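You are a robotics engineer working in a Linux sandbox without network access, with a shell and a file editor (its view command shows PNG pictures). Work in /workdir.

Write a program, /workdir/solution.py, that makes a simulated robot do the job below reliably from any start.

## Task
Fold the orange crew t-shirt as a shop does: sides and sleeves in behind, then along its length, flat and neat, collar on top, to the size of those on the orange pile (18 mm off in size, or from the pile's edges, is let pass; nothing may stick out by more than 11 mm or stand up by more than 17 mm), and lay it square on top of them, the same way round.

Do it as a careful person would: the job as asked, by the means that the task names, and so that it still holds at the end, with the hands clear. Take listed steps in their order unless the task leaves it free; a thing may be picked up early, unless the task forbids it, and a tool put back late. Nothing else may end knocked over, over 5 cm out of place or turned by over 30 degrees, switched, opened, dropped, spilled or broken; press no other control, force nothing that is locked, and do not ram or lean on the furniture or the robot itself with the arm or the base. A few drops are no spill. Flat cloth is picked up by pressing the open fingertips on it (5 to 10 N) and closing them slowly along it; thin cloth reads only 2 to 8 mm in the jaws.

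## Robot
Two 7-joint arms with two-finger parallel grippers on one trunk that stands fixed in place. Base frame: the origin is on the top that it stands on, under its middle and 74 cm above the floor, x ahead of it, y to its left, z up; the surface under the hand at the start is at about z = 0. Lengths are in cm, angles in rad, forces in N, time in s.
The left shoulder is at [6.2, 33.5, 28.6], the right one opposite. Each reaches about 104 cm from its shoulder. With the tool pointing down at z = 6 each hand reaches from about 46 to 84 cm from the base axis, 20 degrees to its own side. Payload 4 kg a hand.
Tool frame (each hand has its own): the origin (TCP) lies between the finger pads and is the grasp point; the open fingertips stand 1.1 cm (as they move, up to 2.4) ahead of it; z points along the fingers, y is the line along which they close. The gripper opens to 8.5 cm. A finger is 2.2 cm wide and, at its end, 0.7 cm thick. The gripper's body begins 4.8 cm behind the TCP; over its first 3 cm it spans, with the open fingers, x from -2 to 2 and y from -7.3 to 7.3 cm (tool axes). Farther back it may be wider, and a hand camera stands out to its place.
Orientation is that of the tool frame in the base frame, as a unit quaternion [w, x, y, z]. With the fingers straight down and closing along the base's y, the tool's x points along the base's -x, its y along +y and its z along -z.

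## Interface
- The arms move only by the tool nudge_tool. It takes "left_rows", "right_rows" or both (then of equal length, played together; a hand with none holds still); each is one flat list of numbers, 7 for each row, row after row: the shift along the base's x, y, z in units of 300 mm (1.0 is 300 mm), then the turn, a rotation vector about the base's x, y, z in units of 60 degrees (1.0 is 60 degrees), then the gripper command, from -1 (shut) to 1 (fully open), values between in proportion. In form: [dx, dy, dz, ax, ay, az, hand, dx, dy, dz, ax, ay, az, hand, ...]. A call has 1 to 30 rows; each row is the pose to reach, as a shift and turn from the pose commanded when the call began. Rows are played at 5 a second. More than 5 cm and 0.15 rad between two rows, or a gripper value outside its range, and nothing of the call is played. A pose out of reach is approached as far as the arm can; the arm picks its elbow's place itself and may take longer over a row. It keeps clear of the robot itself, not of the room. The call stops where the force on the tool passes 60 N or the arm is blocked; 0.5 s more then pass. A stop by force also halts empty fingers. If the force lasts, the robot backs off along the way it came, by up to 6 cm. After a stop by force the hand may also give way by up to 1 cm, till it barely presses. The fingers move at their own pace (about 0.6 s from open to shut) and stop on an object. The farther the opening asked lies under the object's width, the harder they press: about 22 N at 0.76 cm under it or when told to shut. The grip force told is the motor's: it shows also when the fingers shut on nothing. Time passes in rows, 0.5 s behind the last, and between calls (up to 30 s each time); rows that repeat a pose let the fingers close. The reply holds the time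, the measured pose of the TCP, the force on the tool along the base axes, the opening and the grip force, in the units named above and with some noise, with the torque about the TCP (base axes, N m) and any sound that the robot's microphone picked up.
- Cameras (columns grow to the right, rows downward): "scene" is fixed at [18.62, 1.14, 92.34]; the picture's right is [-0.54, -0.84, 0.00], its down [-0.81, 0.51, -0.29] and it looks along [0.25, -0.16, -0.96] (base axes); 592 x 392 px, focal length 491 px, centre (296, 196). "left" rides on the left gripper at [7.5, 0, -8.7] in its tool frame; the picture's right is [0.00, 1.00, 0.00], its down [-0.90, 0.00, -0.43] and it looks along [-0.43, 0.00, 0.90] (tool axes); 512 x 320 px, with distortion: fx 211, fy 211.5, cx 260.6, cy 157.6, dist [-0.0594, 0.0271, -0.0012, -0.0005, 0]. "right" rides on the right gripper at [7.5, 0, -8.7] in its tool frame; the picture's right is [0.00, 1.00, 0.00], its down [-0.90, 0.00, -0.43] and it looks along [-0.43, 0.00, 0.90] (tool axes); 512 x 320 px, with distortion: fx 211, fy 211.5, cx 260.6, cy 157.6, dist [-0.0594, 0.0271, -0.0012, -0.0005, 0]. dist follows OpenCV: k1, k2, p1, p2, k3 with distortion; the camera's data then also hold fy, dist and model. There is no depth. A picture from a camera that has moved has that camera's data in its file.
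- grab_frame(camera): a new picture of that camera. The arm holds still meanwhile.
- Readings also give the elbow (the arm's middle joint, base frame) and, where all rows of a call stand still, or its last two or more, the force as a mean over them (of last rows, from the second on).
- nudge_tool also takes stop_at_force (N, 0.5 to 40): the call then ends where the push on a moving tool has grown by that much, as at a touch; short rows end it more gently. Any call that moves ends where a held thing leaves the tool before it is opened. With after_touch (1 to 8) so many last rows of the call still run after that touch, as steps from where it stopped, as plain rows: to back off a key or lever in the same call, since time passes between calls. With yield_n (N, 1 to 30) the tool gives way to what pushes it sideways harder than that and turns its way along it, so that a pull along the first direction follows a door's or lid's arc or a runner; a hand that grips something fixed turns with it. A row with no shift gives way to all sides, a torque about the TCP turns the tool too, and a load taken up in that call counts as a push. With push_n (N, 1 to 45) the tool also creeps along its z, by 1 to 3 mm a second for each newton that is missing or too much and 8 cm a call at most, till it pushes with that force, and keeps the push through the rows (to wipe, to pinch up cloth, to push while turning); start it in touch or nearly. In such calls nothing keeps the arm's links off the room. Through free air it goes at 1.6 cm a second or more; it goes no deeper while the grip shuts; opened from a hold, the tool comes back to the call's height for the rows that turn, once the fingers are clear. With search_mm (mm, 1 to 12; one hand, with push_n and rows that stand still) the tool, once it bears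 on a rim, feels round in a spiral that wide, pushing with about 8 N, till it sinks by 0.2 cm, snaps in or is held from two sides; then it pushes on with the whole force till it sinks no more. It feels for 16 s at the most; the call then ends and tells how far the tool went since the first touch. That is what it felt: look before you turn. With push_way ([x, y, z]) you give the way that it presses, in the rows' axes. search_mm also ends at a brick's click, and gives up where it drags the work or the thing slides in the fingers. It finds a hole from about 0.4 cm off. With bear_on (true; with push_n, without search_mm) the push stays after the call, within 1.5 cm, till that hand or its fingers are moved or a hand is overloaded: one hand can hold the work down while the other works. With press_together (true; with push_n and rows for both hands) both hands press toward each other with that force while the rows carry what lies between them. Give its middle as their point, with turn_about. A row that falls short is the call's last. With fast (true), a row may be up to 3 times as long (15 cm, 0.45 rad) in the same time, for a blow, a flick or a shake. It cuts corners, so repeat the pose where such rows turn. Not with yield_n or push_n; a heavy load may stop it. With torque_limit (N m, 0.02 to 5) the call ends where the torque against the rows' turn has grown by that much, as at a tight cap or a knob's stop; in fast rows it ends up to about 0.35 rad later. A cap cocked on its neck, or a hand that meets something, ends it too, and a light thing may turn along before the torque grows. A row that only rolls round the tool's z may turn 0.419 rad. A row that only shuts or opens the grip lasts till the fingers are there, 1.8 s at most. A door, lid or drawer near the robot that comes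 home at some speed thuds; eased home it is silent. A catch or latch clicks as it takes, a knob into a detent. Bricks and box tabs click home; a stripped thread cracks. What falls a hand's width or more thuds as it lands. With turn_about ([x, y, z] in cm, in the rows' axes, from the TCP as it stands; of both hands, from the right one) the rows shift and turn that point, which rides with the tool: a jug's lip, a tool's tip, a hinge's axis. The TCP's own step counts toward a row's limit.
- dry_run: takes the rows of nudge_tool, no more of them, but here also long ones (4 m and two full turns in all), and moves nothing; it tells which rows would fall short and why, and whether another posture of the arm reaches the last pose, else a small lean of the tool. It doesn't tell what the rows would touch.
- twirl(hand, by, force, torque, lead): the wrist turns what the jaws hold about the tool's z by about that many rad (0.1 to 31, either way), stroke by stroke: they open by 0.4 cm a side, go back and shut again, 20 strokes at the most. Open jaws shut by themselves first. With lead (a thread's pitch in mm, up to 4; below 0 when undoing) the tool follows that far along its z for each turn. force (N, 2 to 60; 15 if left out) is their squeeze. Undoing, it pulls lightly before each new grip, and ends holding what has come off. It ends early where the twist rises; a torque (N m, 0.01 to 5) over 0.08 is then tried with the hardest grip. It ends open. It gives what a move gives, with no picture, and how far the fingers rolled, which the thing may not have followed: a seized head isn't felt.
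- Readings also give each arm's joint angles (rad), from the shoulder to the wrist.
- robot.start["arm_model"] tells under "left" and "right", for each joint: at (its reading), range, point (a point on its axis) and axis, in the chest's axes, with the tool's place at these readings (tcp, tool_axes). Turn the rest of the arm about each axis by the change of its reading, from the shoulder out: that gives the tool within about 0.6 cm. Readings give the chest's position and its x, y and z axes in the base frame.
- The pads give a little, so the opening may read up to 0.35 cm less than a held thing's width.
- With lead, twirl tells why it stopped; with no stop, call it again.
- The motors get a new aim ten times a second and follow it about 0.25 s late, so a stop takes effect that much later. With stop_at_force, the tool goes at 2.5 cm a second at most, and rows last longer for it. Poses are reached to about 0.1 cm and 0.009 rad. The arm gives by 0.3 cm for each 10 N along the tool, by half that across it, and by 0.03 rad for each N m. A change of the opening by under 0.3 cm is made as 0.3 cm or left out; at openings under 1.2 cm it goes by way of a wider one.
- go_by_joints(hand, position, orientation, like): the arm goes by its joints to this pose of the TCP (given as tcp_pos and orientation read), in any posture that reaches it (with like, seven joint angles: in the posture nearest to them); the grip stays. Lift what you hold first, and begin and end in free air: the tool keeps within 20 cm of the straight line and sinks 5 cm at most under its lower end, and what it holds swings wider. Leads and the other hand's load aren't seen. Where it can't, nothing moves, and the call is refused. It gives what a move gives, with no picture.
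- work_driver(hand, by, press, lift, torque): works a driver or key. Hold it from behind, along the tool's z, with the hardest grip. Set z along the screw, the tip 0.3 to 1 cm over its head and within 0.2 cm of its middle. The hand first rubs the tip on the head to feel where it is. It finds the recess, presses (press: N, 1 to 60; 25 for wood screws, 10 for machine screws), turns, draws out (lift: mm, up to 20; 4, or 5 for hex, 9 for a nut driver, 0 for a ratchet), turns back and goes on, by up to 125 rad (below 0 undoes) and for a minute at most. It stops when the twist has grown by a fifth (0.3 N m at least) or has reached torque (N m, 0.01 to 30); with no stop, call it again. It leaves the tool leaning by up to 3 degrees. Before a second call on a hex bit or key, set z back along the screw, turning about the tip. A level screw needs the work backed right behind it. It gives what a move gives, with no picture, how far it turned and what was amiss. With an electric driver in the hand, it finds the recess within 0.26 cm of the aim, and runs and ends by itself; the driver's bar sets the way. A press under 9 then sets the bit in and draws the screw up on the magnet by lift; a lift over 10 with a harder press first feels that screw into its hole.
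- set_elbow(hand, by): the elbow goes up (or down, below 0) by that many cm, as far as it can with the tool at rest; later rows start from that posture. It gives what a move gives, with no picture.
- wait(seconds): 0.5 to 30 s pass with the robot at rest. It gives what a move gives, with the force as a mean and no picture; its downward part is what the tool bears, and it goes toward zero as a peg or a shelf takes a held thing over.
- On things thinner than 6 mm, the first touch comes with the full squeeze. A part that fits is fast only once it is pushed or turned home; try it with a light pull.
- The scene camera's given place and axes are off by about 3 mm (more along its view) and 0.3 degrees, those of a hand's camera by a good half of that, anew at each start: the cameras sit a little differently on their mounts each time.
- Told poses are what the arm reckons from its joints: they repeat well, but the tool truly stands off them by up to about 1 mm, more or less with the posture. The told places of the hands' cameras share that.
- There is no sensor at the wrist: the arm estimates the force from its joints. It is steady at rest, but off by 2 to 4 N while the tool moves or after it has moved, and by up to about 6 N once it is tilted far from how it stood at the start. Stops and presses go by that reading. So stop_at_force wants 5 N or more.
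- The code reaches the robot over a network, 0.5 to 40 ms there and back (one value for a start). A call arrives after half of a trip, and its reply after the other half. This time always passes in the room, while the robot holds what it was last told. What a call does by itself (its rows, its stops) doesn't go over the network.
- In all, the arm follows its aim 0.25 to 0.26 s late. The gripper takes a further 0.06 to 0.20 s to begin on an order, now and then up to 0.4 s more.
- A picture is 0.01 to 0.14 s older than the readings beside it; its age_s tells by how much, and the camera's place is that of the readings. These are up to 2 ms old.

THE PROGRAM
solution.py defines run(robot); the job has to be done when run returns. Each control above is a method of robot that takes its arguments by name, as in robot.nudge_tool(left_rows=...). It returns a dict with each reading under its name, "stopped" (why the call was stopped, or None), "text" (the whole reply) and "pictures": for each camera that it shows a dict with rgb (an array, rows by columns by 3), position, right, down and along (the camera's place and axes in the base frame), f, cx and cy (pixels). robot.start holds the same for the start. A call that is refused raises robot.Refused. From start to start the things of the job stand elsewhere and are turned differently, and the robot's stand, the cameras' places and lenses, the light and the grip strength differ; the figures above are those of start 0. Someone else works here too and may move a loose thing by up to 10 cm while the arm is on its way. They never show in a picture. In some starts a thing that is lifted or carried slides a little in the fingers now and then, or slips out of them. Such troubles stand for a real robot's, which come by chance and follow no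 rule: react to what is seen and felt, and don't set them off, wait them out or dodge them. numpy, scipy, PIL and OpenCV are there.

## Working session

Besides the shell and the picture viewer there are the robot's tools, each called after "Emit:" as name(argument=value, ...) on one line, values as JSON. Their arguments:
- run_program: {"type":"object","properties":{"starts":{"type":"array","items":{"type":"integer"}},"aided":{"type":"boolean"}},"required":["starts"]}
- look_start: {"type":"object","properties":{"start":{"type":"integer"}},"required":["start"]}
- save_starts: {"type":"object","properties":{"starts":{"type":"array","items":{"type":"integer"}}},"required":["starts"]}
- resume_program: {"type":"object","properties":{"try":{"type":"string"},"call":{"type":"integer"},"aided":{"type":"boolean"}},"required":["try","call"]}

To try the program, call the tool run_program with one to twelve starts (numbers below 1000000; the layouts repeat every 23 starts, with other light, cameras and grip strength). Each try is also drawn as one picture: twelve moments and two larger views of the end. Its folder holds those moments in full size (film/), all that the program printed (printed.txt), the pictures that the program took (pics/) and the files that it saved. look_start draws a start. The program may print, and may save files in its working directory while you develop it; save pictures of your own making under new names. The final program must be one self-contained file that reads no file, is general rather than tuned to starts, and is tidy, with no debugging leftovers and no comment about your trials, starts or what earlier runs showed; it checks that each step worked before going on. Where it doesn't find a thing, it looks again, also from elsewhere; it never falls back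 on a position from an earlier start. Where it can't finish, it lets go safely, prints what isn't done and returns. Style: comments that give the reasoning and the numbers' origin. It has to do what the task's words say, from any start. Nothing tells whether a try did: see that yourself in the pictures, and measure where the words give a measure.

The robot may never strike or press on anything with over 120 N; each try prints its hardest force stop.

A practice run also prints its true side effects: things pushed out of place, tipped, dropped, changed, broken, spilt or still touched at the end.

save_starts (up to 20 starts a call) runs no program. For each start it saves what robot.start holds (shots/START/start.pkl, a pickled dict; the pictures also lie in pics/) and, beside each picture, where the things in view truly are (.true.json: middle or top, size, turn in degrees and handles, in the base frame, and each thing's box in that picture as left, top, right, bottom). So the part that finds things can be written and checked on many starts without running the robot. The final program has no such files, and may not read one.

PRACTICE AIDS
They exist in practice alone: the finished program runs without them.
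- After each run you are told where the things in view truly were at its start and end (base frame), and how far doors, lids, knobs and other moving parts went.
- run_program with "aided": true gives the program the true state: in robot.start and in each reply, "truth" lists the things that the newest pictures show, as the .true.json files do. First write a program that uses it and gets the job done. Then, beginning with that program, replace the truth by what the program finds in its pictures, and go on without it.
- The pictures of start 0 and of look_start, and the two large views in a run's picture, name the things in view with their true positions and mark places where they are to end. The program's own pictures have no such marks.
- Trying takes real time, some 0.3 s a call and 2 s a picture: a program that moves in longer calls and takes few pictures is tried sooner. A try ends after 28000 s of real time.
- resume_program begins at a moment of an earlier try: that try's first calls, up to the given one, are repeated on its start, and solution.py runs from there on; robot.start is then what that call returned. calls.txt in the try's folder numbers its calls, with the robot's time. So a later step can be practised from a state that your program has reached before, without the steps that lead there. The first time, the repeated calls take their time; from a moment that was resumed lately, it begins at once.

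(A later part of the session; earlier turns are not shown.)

View /workdir/dev/v.png

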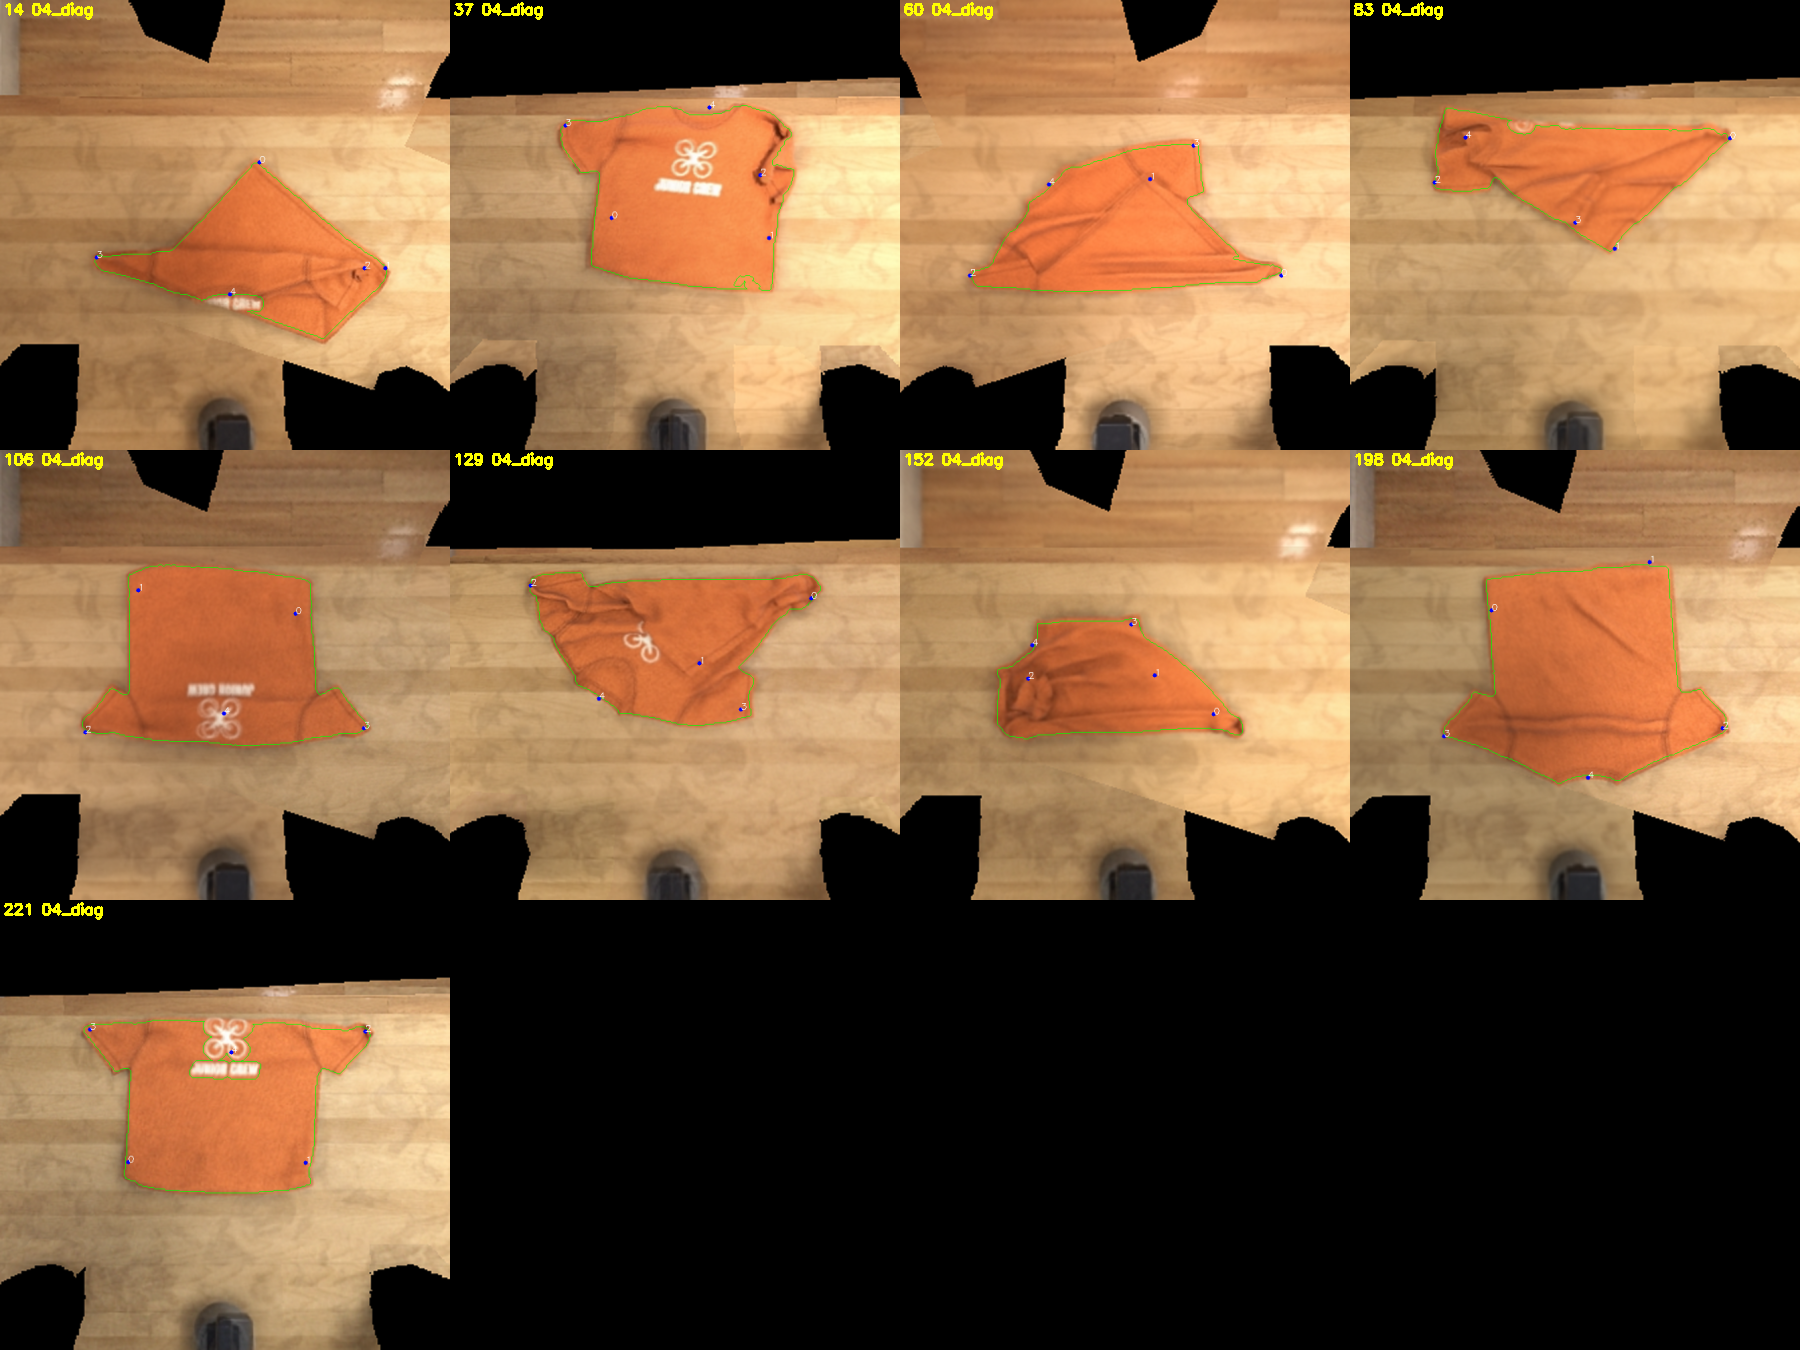

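```bash
cd /workdir; ls; ls runs | tail -30; cat src/a_base.py
```

```text
dev
pics
runs
shots
solution.py
src
start0
007_start10
007_start14
007_start2
007_start3
007_start4
007_start5
007_start6
007_start8
008_start0
008_start115
008_start138
008_start161
008_start184
008_start207
008_start23
008_start230
008_start253
008_start46
008_start69
008_start92
009_start106
009_start129
009_start14
009_start152
009_start175
009_start198
009_start221
009_start37
009_start60
009_start83
import itertools

import cv2
import numpy as np
from scipy import ndimage, optimize
from scipy.spatial.transform import Rotation

HANDS = ("left", "right")
OTHER = {"left": "right", "right": "left"}
UP = np.array([0.0, 0.0, 1.0])
OPEN = 8.5                      # the gripper's full opening


class Trouble(Exception):
    """A step did not work; the shirt is looked at anew."""


# ------------------------------------------------------------------ geometry

def unit(v):
    v = np.asarray(v, float)
    return v / np.maximum(np.linalg.norm(v, axis=-1, keepdims=True), 1e-9)


def norm(v):
    return np.linalg.norm(v, axis=-1)


def at(xy, z=0.0):
    """The point over xy at the height z."""
    return np.array([xy[0], xy[1], z], float)


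def heading(degrees):
    return np.array([np.cos(np.radians(degrees)), np.sin(np.radians(degrees))])


def bearing(v):
    return np.degrees(np.arctan2(v[1], v[0]))


def left_of(v):
    return np.array([-v[1], v[0]], float)


def wrap(degrees):
    return (degrees + 180.0) % 360.0 - 180.0


def spin(axis, degrees):
    return Rotation.from_rotvec(unit(axis) * np.radians(degrees)).as_matrix()


def turns(axis, angles):
    """Rotation matrices about one unit axis, for an array of angles in rad."""
    k = np.cross(np.eye(3), axis)
    a = np.asarray(angles, float)[..., None, None]
    return np.eye(3) + np.sin(a) * k + (1 - np.cos(a)) * (k @ k)


def turn_between(r0, r1):
    return Rotation.from_matrix(r1 @ np.swapaxes(r0, -1, -2)).as_rotvec()


def tool_down(closing, lean=(0.0, 0.0)):
    """The tool pointing down and closing along a level direction, then leaned:
    the fingers point toward `lean`, by as many degrees as that vector is long."""
    y = at(unit(closing))
    r = np.column_stack([np.cross(y, -UP), y, -UP])
    return spin(np.cross(at(lean), UP), norm(lean)) @ r if norm(lean) > 1e-6 else r


def fingertip(opening):
    """How far the fingertips stand ahead of the TCP. They swing on 5.7 cm links;
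    the arc is fitted to the given 1.1 cm (open) and 2.4 cm (shut)."""
    return 1.1 + 5.715 * (np.sqrt(1 - (opening / 11.43 - 0.103) ** 2) - 0.767)


# ---------------------------------------------------------------- kinematics

UPPER_ARM, FOREARM, WRIST_TO_TCP = 42.1, 31.45, 30.95      # from the arm model
CAMERA_PLACE = np.array([7.5, 0.0, -8.7])                   # in the tool frame
CAMERA_PITCH = 25.6             # degrees by which it looks in toward the fingers

# The hand as spheres in the tool frame (x, y, z, radius): fingers, knuckles,
# body, flange, hand camera, and the housing that stands out behind that.
HAND_SPHERES = np.array([
    [0, 1.6, 0.5, 1.6], [0, -1.6, 0.5, 1.6], [0, 3.8, -5.5, 3.0], [0, -3.8, -5.5, 3.0],
    [0, 0, -10.5, 4.3], [0, 0, -17, 4.5], [0, 0, -24, 4.5],
    [7.7, 0, -10, 2.8], [5.5, 2.3, -16.5, 3.0], [5.5, -2.3, -16.5, 3.0]])
ARM_RADII = np.array([5.2] * 4 + [5.2] * 4 + [5.8] + [4.6] * 3 + [5.2])
RADII = np.r_[ARM_RADII, HAND_SPHERES[:, 3]]
N_COLUMN = 4                    # the first spheres are the fixed column


class Arm:
    """One arm's kinematics, for many postures at once (rows of seven angles)."""

    def __init__(self, start, hand):
        model = start["arm_model"][hand]
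        chest = np.array(start["chest position"])
        self.reading = np.array(model["at"])
        self.low, self.high = np.array(model["range"]).T
        self.points = np.array(model["point"]) + chest
        self.axes = unit(model["axis"])
        self.tcp = np.array(model["tcp"]) + chest
        self.tool = Rotation.from_matrix(np.array(model["tool_axes"]).T).as_matrix()
        _, self.upright, points, axes = (v[0] for v in self.forward(np.zeros((1, 7))))
        self.shoulder = at(points[0], points[1, 2])
        # Upright, the joints' axes alternate between +-z and +-y.
        self.signs = np.sign(axes[:, 1] + axes[:, 2])

    def forward(self, q):
        """TCP, tool axes, and each joint's point and axis."""
        r, shift = np.tile(np.eye(3), (len(q), 1, 1)), np.zeros((len(q), 3))
        points, axes = [], []
        for i in range(7):
            points.append(r @ self.points[i] + shift)
            axes.append(r @ self.axes[i])
            r = r @ turns(self.axes[i], q[:, i] - self.reading[i])
            shift = points[i] - r @ self.points[i]
        return r @ self.tcp + shift, r @ self.tool, np.stack(points, 1), np.stack(axes, 1)

    def follow(self, q, p, r, steps=2):
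        """Least joint motion to a nearby pose: this is how the arm plays rows."""
        for _ in range(steps):
            tcp, tool, points, axes = self.forward(q)
            error = np.concatenate([(p - tcp) / 100, 0.3 * turn_between(tool, r)], 1)
            jac = np.concatenate([np.cross(axes, tcp[:, None] - points) / 100, 0.3 * axes], 2)
            damped = np.swapaxes(jac, 1, 2) @ jac + 1e-4 * np.eye(6)
            q = q + (jac @ np.linalg.solve(damped, error[..., None]))[..., 0]
            q = np.clip(q, self.low, self.high)
        return q

    def postures(self, p, r, swivel):
        """Elbow-up postures for poses, the elbow swung by `swivel` rad about the
        line from the shoulder to the wrist."""
        def zyz(m):
            return (np.arctan2(m[:, 1, 2], m[:, 0, 2]), np.arccos(np.clip(m[:, 2, 2], -1, 1)),
                    np.arctan2(m[:, 2, 1], -m[:, 2, 0]))

        y = np.array([0.0, 1.0, 0.0])
        line = p - WRIST_TO_TCP * r[:, :, 2] - self.shoulder
        d = np.clip(norm(line), 15.0, UPPER_ARM + FOREARM - 0.1)
        elbow = np.arccos((d ** 2 - UPPER_ARM ** 2 - FOREARM ** 2) / (2 * UPPER_ARM * FOREARM))
        raised = np.arctan2(FOREARM * np.sin(elbow), UPPER_ARM + FOREARM * np.cos(elbow))
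        pitch = np.arccos(unit(line)[:, 2]) - raised
        upper = (Rotation.from_rotvec(unit(line) * swivel[:, None]).as_matrix()
                 @ turns(UP, np.arctan2(line[:, 1], line[:, 0])) @ turns(y, pitch))
        a, b, c = zyz(upper)
        back = np.abs(c) > np.pi / 2            # the same posture with less twist
        first = np.c_[a + np.pi * back, np.where(back, -b, b), c + np.pi * back]
        wrist = zyz(np.swapaxes(upper @ turns(y, elbow), 1, 2) @ r @ self.upright.T)
        q = np.c_[first, elbow, np.column_stack(wrist)] * self.signs
        return self.follow((q + np.pi) % (2 * np.pi) - np.pi, p, r, 3)

    def spheres(self, q):
        """Centres of the spheres (see RADII) that stand for the arm and hand."""
        tcp, tool, points, _ = self.forward(q)
        shoulder, elbow, wrist = points[:, 1], points[:, 3], points[:, 5]
        arm = [self.shoulder * [1, 1, f] + 0 * tcp for f in (0.1, 0.4, 0.7, 1.0)]
        arm += [shoulder + (elbow - shoulder) * f for f in (0.2, 0.4, 0.6, 0.8, 1.0)]
        arm += [elbow + (wrist - elbow) * f for f in (0.25, 0.5, 0.75, 1.0)]
        hand = tcp[:, None] + HAND_SPHERES[:, :3] @ np.swapaxes(tool, 1, 2)
        return np.concatenate([np.stack(arm, 1), hand], 1)

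    def outward(self, xy):
        return unit(np.asarray(xy)[:2] - self.shoulder[:2])

    def easy_lean(self, p):
        """The least lean of the tool (a vector as in tool_down) with which the arm
        is at ease at p: elbow neither stretched nor shut nor behind the shoulder,
        wrist not bent to its stop."""
        lean = np.radians(np.arange(-40.0, 91.0))
        x = norm(p[:2] - self.shoulder[:2]) - WRIST_TO_TCP * np.sin(lean)
        z = p[2] - self.shoulder[2] + WRIST_TO_TCP * np.cos(lean)
        d = np.hypot(x, z)
        elbow = np.arccos(np.clip((d ** 2 - UPPER_ARM ** 2 - FOREARM ** 2)
                                  / (2 * UPPER_ARM * FOREARM), -1, 1))
        pitch = np.arctan2(x, z) - np.arctan2(FOREARM * np.sin(elbow),
                                              UPPER_ARM + FOREARM * np.cos(elbow))
        wrist = np.pi - lean - pitch - elbow
        cost = (np.abs(lean) + np.maximum(d - 69, 0) + np.maximum(28 - d, 0)
                + 20 * np.maximum(wrist - 1.8, 0) + 5 * np.maximum(-pitch, 0))
        return self.outward(p) * np.degrees(lean[np.argmin(cost)])
```

```bash
cd /workdir; cat src/b_rig.py
```

```text
# -------------------------------------------------------------------- motion

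ROW_SHIFT, ROW_TURN = 4.8, 0.14     # just under a row's limits (5 cm, 0.15 rad)
SWIVELS = np.array([0.0, 0.3, -0.3, 0.6, -0.6, 0.9, -0.9])


def short(value, wanted):
    """By how much a value falls short of the one wanted."""
    return np.maximum(wanted - value, 0.0)


class Rig:
    """The two arms: checks moves on the model, then plays them."""

    def __init__(self, robot):
        self.robot = robot
        self.reply = robot.start
        self.arms = {h: Arm(robot.start, h) for h in HANDS}
        self.walls = []             # (normal, offset): the room is where normal . xy < offset
        self.aim = {h: self.pose(h) for h in HANDS}
        self.grip = {h: OPEN for h in HANDS}

    # Readings

    def pose(self, hand):
        w, x, y, z = self.reply[hand + "_orientation"]
        return np.array(self.reply[hand + "_tcp_pos"]), Rotation.from_quat([x, y, z, w]).as_matrix()

    def joints(self, hand):
        return np.array([self.reply[hand + "_joint angles"]])

    def spheres(self, hand):
        return self.arms[hand].spheres(self.joints(hand))

    def force(self, hand):
        return np.array(self.reply[hand + "_wrist_force"])

    def opening(self, hand):
        return self.reply[hand + "_opening"]

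    # Checking moves. Costs under 1 are comfort; from 1 on a move is not made.

    def strain(self, hand, q, spheres):
        """Cost of postures: joints near their stops, links near the room or the
        camera mast's foot, the hand near its own column."""
        arm = self.arms[hand]
        margin = np.minimum(q - arm.low, arm.high - q)
        cost = (short(margin, 0.2) / 0.15).max(1) ** 2
        moving, radii = spheres[:, N_COLUMN:], RADII[N_COLUMN:]
        for normal, offset in self.walls:
            gap = offset - moving[..., :2] @ normal - radii
            cost += (short(gap.min(1), 8.0) / 5.0) ** 2
        # The mast's foot stands on the base axis: 6 cm in radius, 15 cm high.
        gap = norm(moving - np.clip(moving, [-20, 0, 0], [0, 0, 12])) - radii - 6.0
        cost += (short(gap.min(1), 4.0) / 3.0) ** 2
        hand_part = spheres[:, len(ARM_RADII):]
        gap = (norm(hand_part[:, :, None] - spheres[:, None, :N_COLUMN + 2])
               - HAND_SPHERES[:, 3, None] - RADII[:N_COLUMN + 2])
        cost += (short(gap.min((1, 2)), 5.0) / 3.0) ** 2
        return cost

    @staticmethod
    def crowding(a, b):
        """Cost of the two arms' nearness; they are to stay 2 cm apart."""
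        gap = norm(a[:, :, None] - b[:, None]) - RADII[:, None] - RADII
        return (short(gap.min((1, 2)), 7.0) / 5.0) ** 2

    def rehearse(self, plans, starts=None):
        """Play plans on the model. A plan gives each of its hands a list of poses.
        Returns each plan's cost and the postures to begin in (`starts`, if given)."""
        hands = list(plans[0])
        n, keys = len(plans), len(plans[0][hands[0]])
        swivels = SWIVELS if starts is None else SWIVELS[:1]
        m = len(swivels)
        cost, first, tracks = {}, {}, {}
        for h in hands:
            arm = self.arms[h]
            p = np.repeat([[pose[0] for pose in plan[h]] for plan in plans], m, 0)
            r = np.repeat([[pose[1] for pose in plan[h]] for plan in plans], m, 0)
            if starts is None:
                q = arm.postures(p[:, 0], r[:, 0], np.tile(swivels, n))
            else:
                q = np.repeat(starts[h], n, 0)
            first[h], tracks[h], worst = q.reshape(n, m, 7), [], np.zeros(n * m)
            for k in range(keys):
                j = max(k - 1, 0)
                shift, turn = p[:, k] - p[:, j], turn_between(r[:, j], r[:, k])
                # Steps of 15 cm or 0.5 rad are short enough for the linear model.
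                parts = int(max(norm(shift).max() / 15, norm(turn).max() / 0.5)) + 1
                for f in np.arange(1, parts + 1) / parts:
                    goal = p[:, j] + shift * f
                    q = arm.follow(q, goal, Rotation.from_rotvec(turn * f).as_matrix() @ r[:, j], 3)
                    spheres = arm.spheres(q)
                    missed = short(0.3, norm(arm.forward(q)[0] - goal)) * 3
                    worst = np.maximum(worst, self.strain(h, q, spheres) + missed)
                tracks[h].append(spheres)
            cost[h] = worst.reshape(n, m) + 0.1 * swivels ** 2
        # Of each hand the three best elbow places are tried against the other's.
        best = {h: np.argsort(cost[h], 1)[:, :3] for h in hands}
        rows = np.arange(n)
        total, begin = np.full(n, np.inf), {h: np.zeros((n, 7)) for h in hands}
        for picks in itertools.product(range(min(m, 3)), repeat=len(hands)):
            pick = {h: best[h][:, i] for h, i in zip(hands, picks)}
            c = sum(cost[h][rows, pick[h]] for h in hands)
            if len(hands) == 2:
                c = c + np.max([self.crowding(*(tracks[h][k][rows * m + pick[h]] for h in hands))
                                for k in range(keys)], 0)
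            better = c < total
            total[better] = c[better]
            for h in hands:
                begin[h][better] = first[h][rows, pick[h]][better]
        return total, begin

    def choose(self, plans, prices=None):
        """The best of some plans (which may use different hands), with their own
        prices added: its index, the postures to begin in, and its cost."""
        prices = np.zeros(len(plans)) if prices is None else np.asarray(prices, float)
        found = (np.inf, None, None)
        order = np.argsort(prices, kind="stable")
        for batch in np.array_split(order, len(order) // 48 + 1):
            if len(batch) == 0 or prices[batch[0]] >= found[0]:
                break
            for hands in {tuple(plans[i]) for i in batch}:
                index = np.array([i for i in batch if tuple(plans[i]) == hands])
                cost, begin = self.rehearse([plans[i] for i in index])
                total = np.where(cost < 1.0, cost + prices[index], np.inf)
                k = int(np.argmin(total))
                if total[k] < found[0]:
                    found = (total[k], index[k], {h: begin[h][k] for h in hands})
        if found[1] is None:
            raise Trouble("no posture reaches")
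        return found[1], found[2], found[0]

    # Playing moves

    def play(self, *legs, **options):
        """Straight legs, one after the other. A leg maps a hand to (place, axes,
        opening), where None or nothing keeps a value; "step" shortens its rows and
        "rows" is their least number. Returns why the arms stopped early, or None."""
        hands = [h for h in HANDS if any(h in leg for leg in legs)]
        now = {h: (*self.aim[h], self.grip[h]) for h in hands}
        path = []
        for leg in legs:
            new = {h: tuple(old if value is None else value for value, old
                            in zip((*leg.get(h, ()), None, None, None), now[h])) for h in hands}
            turn = {h: turn_between(now[h][1], new[h][1]) for h in hands}
            size = 3 if options.get("fast") else 1
            n = max(max(norm(new[h][0] - now[h][0]) / leg.get("step", ROW_SHIFT * size),
                        norm(turn[h]) / (ROW_TURN * size)) for h in hands)
            n = max(int(np.ceil(n)), leg.get("rows", 1))
            for f in np.arange(1, n + 1) / n:
                path.append({h: (now[h][0] + (new[h][0] - now[h][0]) * f,
                                 Rotation.from_rotvec(turn[h] * f).as_matrix() @ now[h][1],
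                                 now[h][2] + (new[h][2] - now[h][2]) * f) for h in hands})
            now = new
        for i in range(0, len(path), 30):
            part = path[i:i + 30]
            rows = {h + "_rows": [float(v) for p, r, w in (row[h] for row in part) for v in (
                *((p - self.aim[h][0]) / 30), *(turn_between(self.aim[h][1], r) / (np.pi / 3)),
                np.clip(2 * w / OPEN - 1, -1, 1))] for h in hands}
            self.reply = self.robot.nudge_tool(**rows, **options)
            stopped = self.reply["stopped"]
            for h in hands:
                p, r, self.grip[h] = part[-1][h]
                self.aim[h] = (p, r)
                if norm(self.pose(h)[0] - p) > 2.0 or norm(turn_between(self.pose(h)[1], r)) > 0.12:
                    stopped = stopped or "the pose was not reached"
            if stopped:
                self.aim = {h: self.pose(h) for h in HANDS}
                return stopped
        return None

    def move(self, *legs, **options):
        stopped = self.play(*legs, **options)
        if stopped:
            raise Trouble(stopped)

    def swing(self, hand, q):
        """Take an empty hand to a posture by its joints."""
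        p, r = (v[0] for v in self.arms[hand].forward(q[None])[:2])
        x, y, z, w = Rotation.from_matrix(r).as_quat()
        try:
            self.reply = self.robot.go_by_joints(
                hand=hand, position=p.tolist(), orientation=[w, x, y, z], like=q.tolist())
        except self.robot.Refused as why:
            raise Trouble(str(why))
        self.aim[hand] = (p, r)
        if self.reply["stopped"] or norm(self.pose(hand)[0] - p) > 1.5:
            self.aim[hand] = self.pose(hand)
            raise Trouble(self.reply["stopped"] or "the posture was not reached")

    def way_cost(self, hand, q0, q1, other):
        """Cost of the joints' straight way past the other arm's spheres."""
        q = q0 + (q1 - q0) * np.linspace(0, 1, 13)[1:, None]
        spheres = self.arms[hand].spheres(q)
        low = short((spheres[:, N_COLUMN:, 2] - RADII[N_COLUMN:]).min(1), 6.0) / 2
        return (self.strain(hand, q, spheres) + self.crowding(spheres, other) + low).max()

    def rests(self, hand):
        """Postures in which a hand is out of the way, on its own side."""
        arm = self.arms[hand]
        side = np.sign(arm.shoulder[1])
        poses = []
        for azimuth, height in itertools.product((0, 20, -15, 45, 70), (35, 50)):
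            out = heading(side * azimuth)
            p = at(arm.shoulder[:2] + 42 * out, height)
            poses.append((p, tool_down(-left_of(out), arm.easy_lean(p))))
        p, r = (np.array(v) for v in zip(*poses))
        return arm.postures(p, r, np.zeros(len(p)))

    def take_up(self, postures):
        """Bring the empty hands into postures, one after the other and if need be
        by way of a rest, so that neither meets the other."""
        now = {h: self.joints(h)[0] for h in HANDS}
        routes = [[(h, postures[h]) for h in order] for order in itertools.permutations(postures)]
        routes += [[(h, q)] + route for route in list(routes) for h in HANDS for q in self.rests(h)]

        def cost(route):
            q, total = dict(now), 0.05 * len(route)
            for h, goal in route:
                total += self.way_cost(h, q[h], goal, self.arms[OTHER[h]].spheres(q[OTHER[h]][None]))
                q[h] = goal
            return total

        direct = min(routes[:len(postures)], key=cost)
        for h, goal in direct if cost(direct) < 0.6 else min(routes, key=cost):
            if np.abs(goal - self.joints(h)[0]).max() > 0.01:
                self.swing(h, goal)

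    def make_room(self, hand, q, poses):
        """A posture for the other hand that is clear of this one's coming poses."""
        arm, track = self.arms[hand], [q[None]]
        for (p0, r0), (p1, r1) in zip(poses, poses[1:]):
            for f in (0.25, 0.5, 0.75, 1.0):
                r = Rotation.from_rotvec(turn_between(r0, r1) * f).as_matrix() @ r0
                track.append(arm.follow(track[-1], (p0 + (p1 - p0) * f)[None], r[None], 3))
        swept = arm.spheres(np.concatenate(track))
        other = OTHER[hand]
        options = np.concatenate([self.joints(other), self.rests(other)])
        spheres = self.arms[other].spheres(options)
        cost = [self.crowding(swept, s[None]).max() for s in spheres]
        cost = cost + self.strain(other, options, spheres) + 0.002 * np.arange(len(options))
        return options[np.argmin(cost)]

    def begin(self, plan, postures):
        """Take up a plan's first poses; a hand without a part makes room."""
        postures = dict(postures)
        if len(plan) == 1:
            (hand, poses), = plan.items()
            postures[OTHER[hand]] = self.make_room(hand, postures[hand], poses)
        self.take_up(postures)

    def picture(self, camera):
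        pic = dict(self.robot.grab_frame(camera=camera)["pictures"][camera])
        return Picture(pic, camera, {h: self.spheres(h)[0] for h in HANDS})
```

```bash
cd /workdir; cat src/c_see.py; cat dev/dbg.py; cat dev/exp1.py; cat dev/mk.sh
```

```text
# -------------------------------------------------------------------- seeing

CELL = 0.25                         # cm for each cell of a top view

# Where a hand's own open fingers show in its camera (pixels), with a margin.
OWN_FINGERS = np.array([(0, 262), (45, 243), (118, 228), (160, 182), (196, 182), (198, 228),
                        (180, 290), (342, 290), (324, 228), (326, 182), (362, 182), (404, 228),
                        (477, 243), (512, 256), (512, 320), (0, 320)])


class Picture:
    """A camera's picture, with the parts that show the robot masked out."""

    def __init__(self, data, camera, spheres):
        self.data, self.camera, self.rgb = data, camera, data["rgb"]
        self.eye = np.array(data["position"], float)
        # The log of red over green does not change with shade. The cloth's is
        # about 0.45 over the table's, the floor's about 0.17.
        smooth = cv2.GaussianBlur(self.rgb.astype(np.float32), (0, 0), 0.7) + 4
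        self.redness = np.log(smooth[..., 0] / smooth[..., 1])
        self.light = np.log(smooth.sum(2))
        hidden = np.zeros(self.redness.shape, np.uint8)
        if camera in HANDS:
            cv2.fillPoly(hidden, [OWN_FINGERS], 1)
        ball = unit([v for v in itertools.product((-1, 0, 1), repeat=3) if any(v)])
        for hand, centres in spheres.items():
            count = len(ARM_RADII) if hand == camera else len(RADII)
            for i in range(count):
                pair = [i, max(i - 1, 0)] if i < len(ARM_RADII) else [i]
                u, v = self.project(np.concatenate([centres[k] + ball * (RADII[k] + 1.2) for k in pair]))
                points = np.c_[u, v][u > -9000]
                if len(points) > 2:
                    cv2.fillConvexPoly(hidden, cv2.convexHull(points.astype(np.int32)), 1)
        self.clear = 1 - hidden

    def project(self, points):
        """Pixel columns and rows of points; far outside for those not in front."""
        c = self.data
        d = np.asarray(points, float) - self.eye
        depth = d @ np.array(c["along"])
        x, y = (d @ np.array(c[axis]) / np.maximum(depth, 1e-3) for axis in ("right", "down"))
        r2 = x * x + y * y
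        bad = (depth < 1.0) | (r2 > 4.0)
        k1, k2, p1, p2, k3 = c.get("dist", [0.0] * 5)
        r2 = np.minimum(r2, 4.0)
        k = 1 + r2 * (k1 + r2 * (k2 + r2 * k3))
        u = c["f"] * (x * k + 2 * p1 * x * y + p2 * (r2 + 2 * x * x)) + c["cx"]
        v = c.get("fy", c["f"]) * (y * k + p1 * (r2 + 2 * y * y) + 2 * p2 * x * y) + c["cy"]
        return np.where(bad, -1e4, u).astype(np.float32), np.where(bad, -1e4, v).astype(np.float32)

    def sample(self, points, *layers):
        """Whether a 2-D array of points is seen, and the layers' values there."""
        u, v = self.project(points)
        rows, columns = self.clear.shape
        seen = (u > 1) & (u < columns - 2) & (v > 1) & (v < rows - 2)
        seen &= cv2.remap(self.clear, u, v, cv2.INTER_NEAREST) > 0
        return (seen, *(cv2.remap(layer, u, v, cv2.INTER_LINEAR) for layer in layers))


class Grid:
    """Cells on a level plane: rows go along x, columns along y."""

    def __init__(self, low, high, cell=CELL):
        self.low, self.cell = np.array(low, float), cell
        self.xy = np.stack(np.meshgrid(*(np.arange(a, b, cell) for a, b in zip(low, high)),
                                       indexing="ij"), -1)
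        self.shape = self.xy.shape[:2]

    def points(self, z):
        return np.concatenate([self.xy, np.full((*self.shape, 1), z)], -1)

    def read(self, layer, xy, order=1):
        index = (np.asarray(xy) - self.low) / self.cell
        return ndimage.map_coordinates(layer, np.moveaxis(index.reshape(-1, 2), -1, 0), np.float32,
                                       order=order, mode="nearest").reshape(index.shape[:-1])

    def depth(self, mask):
        """Signed distance to a mask's rim in cm, positive inside."""
        inside, outside = (cv2.distanceTransform(m.astype(np.uint8), cv2.DIST_L2, 5) for m in (mask, ~mask))
        return np.clip(np.where(mask, inside - 0.5, 0.5 - outside) * self.cell, -200, 200)

    def outline(self, mask):
        contours = cv2.findContours(mask.astype(np.uint8), cv2.RETR_EXTERNAL, cv2.CHAIN_APPROX_NONE)[0]
        return max(contours, key=cv2.contourArea)[:, 0, ::-1] * self.cell + self.low


def view_poses(arm, target, height, long_way=None):
    """Tool poses, with prices, from which the hand's camera has the target in the
    middle of the picture's clear upper part (15 degrees over its axis), from as
    nearly straight above as may be and with `long_way` across the picture."""
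    out = arm.outward(target)
    ups = [heading(bearing(out) + a) for a in (0, 30, -30, 60, -60)]
    if long_way is not None:
        ups = [heading(bearing(long_way) + a) for a in (90, -90, 70, -70, 110, -110)]
    poses, prices = [], []
    for up, back, aside in itertools.product(ups, (0, 8, -8, 16, -16, 26, 38), (0, 10, -10, 20, -20)):
        eye = at(target[:2] - out * back + left_of(out) * aside, height)
        sight = unit(at(target) - eye)
        right = unit(np.cross(sight, at(up)))
        z = spin(right, CAMERA_PITCH - 15) @ sight
        r = np.column_stack([np.cross(right, z), right, z])
        poses.append((eye - r @ CAMERA_PLACE, r))
        skew = 0 if long_way is None else abs(up @ unit(long_way))
        prices.append((back ** 2 + aside ** 2) / 800 + 0.5 * skew)
    return poses, prices
# development helpers, appended to the program's parts
import os, time, pickle, traceback
def log(*a):
    with open('log.txt','a') as f: print(*a,file=f)
def start_no():
    import re
    return int(re.findall(r'start(\d+)',os.getcwd())[-1])
class Spy:
    def __init__(s,robot):
        s.robot=robot; s.start=robot.start; s.Refused=robot.Refused; s.n=0; s.pics=[]; s.tag=''; s.truth={}; s.last=robot.start; s.t0=time.time()
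        s.note(robot.start)
    def note(s,r):
        for t in r.get('truth',[]) or []:
            if 'crew' in t['name']: s.truth['shirt']=t
            elif 'folded' in t['name'] and t['centre'][2]>2: s.truth['pile']=t
    def __getattr__(s,name):
        f=getattr(s.robot,name)
        def call(**k):
            t=time.time(); s.n+=1
            try: r=f(**k)
            except Exception as e:
                log(f'#{s.n} {name} REFUSED {e}'); raise
            s.note(r)
            if name=='grab_frame':
                s.pics.append((f'#{s.n} {s.tag}',k['camera'],dict(r['pictures'][k['camera']],joints={h:s.last[h+'_joint angles'] for h in HANDS},truth=dict(s.truth))))
                t=s.truth.get('shirt',{})
                log(f'#{s.n} pic[{len(s.pics)-1}] {k["camera"]} {s.tag}',*[t.get(x) for x in('own_corners','neck','lies_open','top_z')])
            elif 'time' in r:
                s.last=r
                hs=[h for h in HANDS if h+'_rows' in k or k.get('hand')==h] or HANDS
                log(f'#{s.n} {name[:5]} {s.tag} t={r["time"]} real={time.time()-t:.0f}',*[f"{h[0]}:{np.round(r[h+'_tcp_pos'],1).tolist()} F{r[h+'_wrist_force']} o{r[h+'_opening']}" for h in hs],(r['stopped'] or '')[:110])
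            return r
        return call
    def save(s):
        pickle.dump(s.pics,open('pics.pkl','wb')); log('END real',round(time.time()-s.t0),'sim',s.last['time'])
_shown=[0]
def show(grid,rgb,name,marks=(),lines=(),box=None):
    im=np.ascontiguousarray(rgb[::-1,::-1].astype('u1')); k=2 if grid.cell>=.2 and im.shape[0]<400 else 1
    im=cv2.resize(im,None,fx=k,fy=k,interpolation=cv2.INTER_CUBIC)
    def px(p):
        i=(np.asarray(p)[:2]-grid.low)/grid.cell
        return int((grid.shape[1]-.5-i[1])*k),int((grid.shape[0]-.5-i[0])*k)
    for j,l in enumerate(lines): cv2.polylines(im,[np.array([px(p) for p in l])],True,[(0,255,0),(0,255,255),(255,0,255)][j%3],1)
    for j,p in enumerate(marks):
        cv2.circle(im,px(p),3,(0,0,255),-1); cv2.putText(im,str(j),px(p),0,.45,(255,255,255),1)
    _shown[0]+=1
    cv2.imwrite(f'top_{_shown[0]:02d}_{name}.png',im[:,:,::-1])
def look(g,target,height=58,long_way=None,name='',marks=()):
    pics=[]
    opts={}
    for h,sg in zip(HANDS,(1,-1)):
        poses,prices=view_poses(g.arms[h],np.array(target,float)+[0,sg*8],height,long_way)
        c,q=g.rehearse([{h:[p]} for p in poses]); c=np.where(c<1,c+prices,np.inf)+.1*np.abs(q[h]-g.joints(h)).max(1)
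        k=np.argsort(c)[:40]; opts[h]=(c[k],q[h][k],g.arms[h].spheres(q[h][k]))
    (c0,q0,s0),(c1,q1,s1)=opts['left'],opts['right']
    C=np.array([c0[i]+c1+3*g.crowding(s0[i][None],s1) for i in range(len(c0))]); i,j=np.unravel_index(C.argmin(),C.shape)
    g.take_up({'left':q0[i],'right':q1[j]})
    pics=[g.picture(h) for h in HANDS]
    grid=Grid(np.array(target)-42,np.array(target)+42); P=grid.points(.4)
    red=np.full(grid.shape,9.); rgb=np.zeros((*grid.shape,3)); wsum=np.zeros(grid.shape)+1e-9
    for p in pics:
        seen,r,c=p.sample(P,p.redness,p.rgb)
        r=r-np.percentile(r[seen&(grid.xy[...,0]<50)&(grid.xy[...,0]>5)],30)
        red=np.where(seen,np.minimum(red,r),red); w=seen*(unit(p.eye-P)[...,2]/norm(p.eye-P)*50)**8; rgb+=c*w[...,None]; wsum+=w
    mask=(red>.27)&(red<5)
    t=g.robot.truth['pile']; d=grid.xy-t['centre'][:2]; u=heading(t['yaw'])
    mask&=~((abs(d@u)<14)&(abs(d@left_of(u))<15.5))
    lab,n=ndimage.label(mask); mask=ndimage.binary_fill_holes(lab==1+np.argmax(np.bincount(lab.ravel())[1:]))
    t=g.robot.truth['shirt']
    show(grid,rgb/wsum[...,None],name,t['own_corners']+[t['neck']],[grid.outline(mask)])
    return grid,mask
def pinch_poses(edge,out,flip,w=5.,bite=3.):
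    # inner finger lands `bite` inside the edge
    r=tool_down(out*flip); c=edge+out*(w/2-bite)
    return [(at(c,11),r),(at(c,fingertip(w)),r)]
def pinch(g,tg,w=5.,bite=3.,dz=0.,follow=1.):
    g.move({h:(None,None,w) for h in tg},{h:(at(e+o*(w/2-bite),fingertip(w)+1.2),) for h,(e,o) in tg.items()},{**{h:(at(e+o*(w/2-bite),fingertip(w)+dz),) for h,(e,o) in tg.items()},'rows':2})
    z={h:g.pose(h)[0][2]-fingertip(w) for h in tg}
    g.move({**{h:(at(e+o*(w/2-bite-follow*(w/2-.2)),fingertip(0)+z[h]-.25),None,0.) for h,(e,o) in tg.items()},'rows':5})
def carry(g,h,p,r0,p0):
    a=g.arms[h]; yaw=bearing(a.outward(p))-bearing(a.outward(p0))
    return p,tool_down((spin(UP,yaw)@r0[:,1])[:2],a.easy_lean(p))
def lay1(g,edge,out,A,B,shake=False):
    plans=[]
    for h in HANDS:
        for flip in(1,-1):
            pp=pinch_poses(edge,out,flip); p0,r0=pp[1]
            plans.append({h:pp+[carry(g,h,p,r0,p0) for p in(at(edge,25),at(A,60),at((A+B)/2,31),at(B,4))]})
    i,q,c=g.choose(plans); g.begin(plans[i],q); (h,pp),=plans[i].items()
    g.robot.tag='pinch'; pinch(g,{h:(edge,out)})
    g.robot.tag='lift'; g.move({h:pp[2]},{h:pp[3]})
    if shake:
        p=pp[3][0]; g.move({h:(p+[0,0,8],)},{h:(p-[0,0,5],)},{h:(p+[0,0,8],)},{h:(p-[0,0,5],)},{h:(p,)},{'rows':2},fast=True)
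    g.robot.tag='lay'; g.move({h:pp[4]},{h:pp[5]},{h:(None,None,5.)},{h:(pp[5][0]+[0,0,12],None,OPEN)})
def ends(grid,mask):
    o=grid.outline(mask); d=norm(o[:,None]-o[None]); i,j=np.unravel_index(d.argmax(),d.shape)
    res=[]
    for e in(o[i],o[j]):
        pts=grid.xy[mask]; res.append((e,unit(e-pts[norm(pts-e)<5].mean(0))))
    return sorted(res,key=lambda t:-t[0][1])
def lay2(g,tg,mid0,mid1,hang,span,along=np.array([0,1.])):
    plans=[]
    for fl in itertools.product((1,-1),repeat=2):
        pl={}
        for h,f,sg in zip(HANDS,fl,(1,-1)):
            pp=pinch_poses(*tg[h],f); r0=pp[0][1]
            yaw=bearing(along*sg)-bearing(tg[h][0]-tg[OTHER[h]][0])
            cl=(spin(UP,yaw)@r0[:,1])[:2]
            for p in(at(mid0+along*sg*(span/2-6),hang),at(mid1+along*sg*span/2,3.5)): pp.append((p,tool_down(cl,g.arms[h].easy_lean(p))))
            pl[h]=pp
        plans.append(pl)
    i,q,c=g.choose(plans); pl=plans[i]; g.begin(pl,q)
    g.robot.tag='pinch2'; pinch(g,tg)
    g.robot.tag='lift2'; g.move({h:(g.aim[h][0]+[0,0,8],) for h in HANDS},{h:pl[h][2] for h in HANDS})
    g.robot.tag='stretch'
    for k in range(14):
        g.move({h:(g.aim[h][0]+at(along*sg*.8),) for h,sg in zip(HANDS,(1,-1))})
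        T=(g.force('right')-g.force('left'))[:2]@along/2; log('T',T,norm(g.aim['left'][0]-g.aim['right'][0]))
        if T>3.: break
    span=norm(g.aim['left'][0]-g.aim['right'][0])-1
    g.picture('scene')
    g.robot.tag='lay2'
    g.move({h:(at(mid1+along*sg*span/2,3.5),pl[h][3][1]) for h,sg in zip(HANDS,(1,-1))},{h:(None,None,5.) for h in HANDS},{h:(at(mid1+along*sg*span/2,16),None,OPEN) for h,sg in zip(HANDS,(1,-1))})
def body(g):
    v=start_no()//23
    grid,mask=look(g,[40,30],50,name='heap')
    o=grid.outline(mask); c=grid.xy[mask].mean(0)
    d=heading(30*v); e=o[np.argmax(o@d)]; pts=grid.xy[mask]; out=unit(e-pts[norm(pts-e)<5].mean(0))
    A,B=np.array([38,28.]),np.array([38,-26.])
    lay1(g,e,out,A,B)
    grid,mask=look(g,[38,0],58,[0,1],'strip1')
    lay1(g,*ends(grid,mask)[0],A,B)
    grid,mask=look(g,[38,0],58,[0,1],'strip2')
    E=ends(grid,mask)
    lay2(g,dict(zip(HANDS,E)),np.array([30,0.]),np.array([54,0.]),36,norm(E[0][0]-E[1][0])) if v%2 else lay2(g,dict(zip(HANDS,E)),np.array([56,0.]),np.array([29,0.]),36,norm(E[0][0]-E[1][0]))
    grid,mask=look(g,[38,0],58,[0,1],'diag')
#!/bin/bash
# mk.sh exp1.py [more] : build a development solution.py
cd /workdir
cat src/[a-y]_*.py dev/dbg.py > solution.py
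for f in "$@"; do cat dev/$f >> solution.py; done
cat >> solution.py <<'X'

def run(robot):
    spy=Spy(robot)
    try: body(Rig(spy))
    except Exception: log(traceback.format_exc())
    finally: spy.save()
X
python3 -c "import ast;ast.parse(open('solution.py').read())"
```

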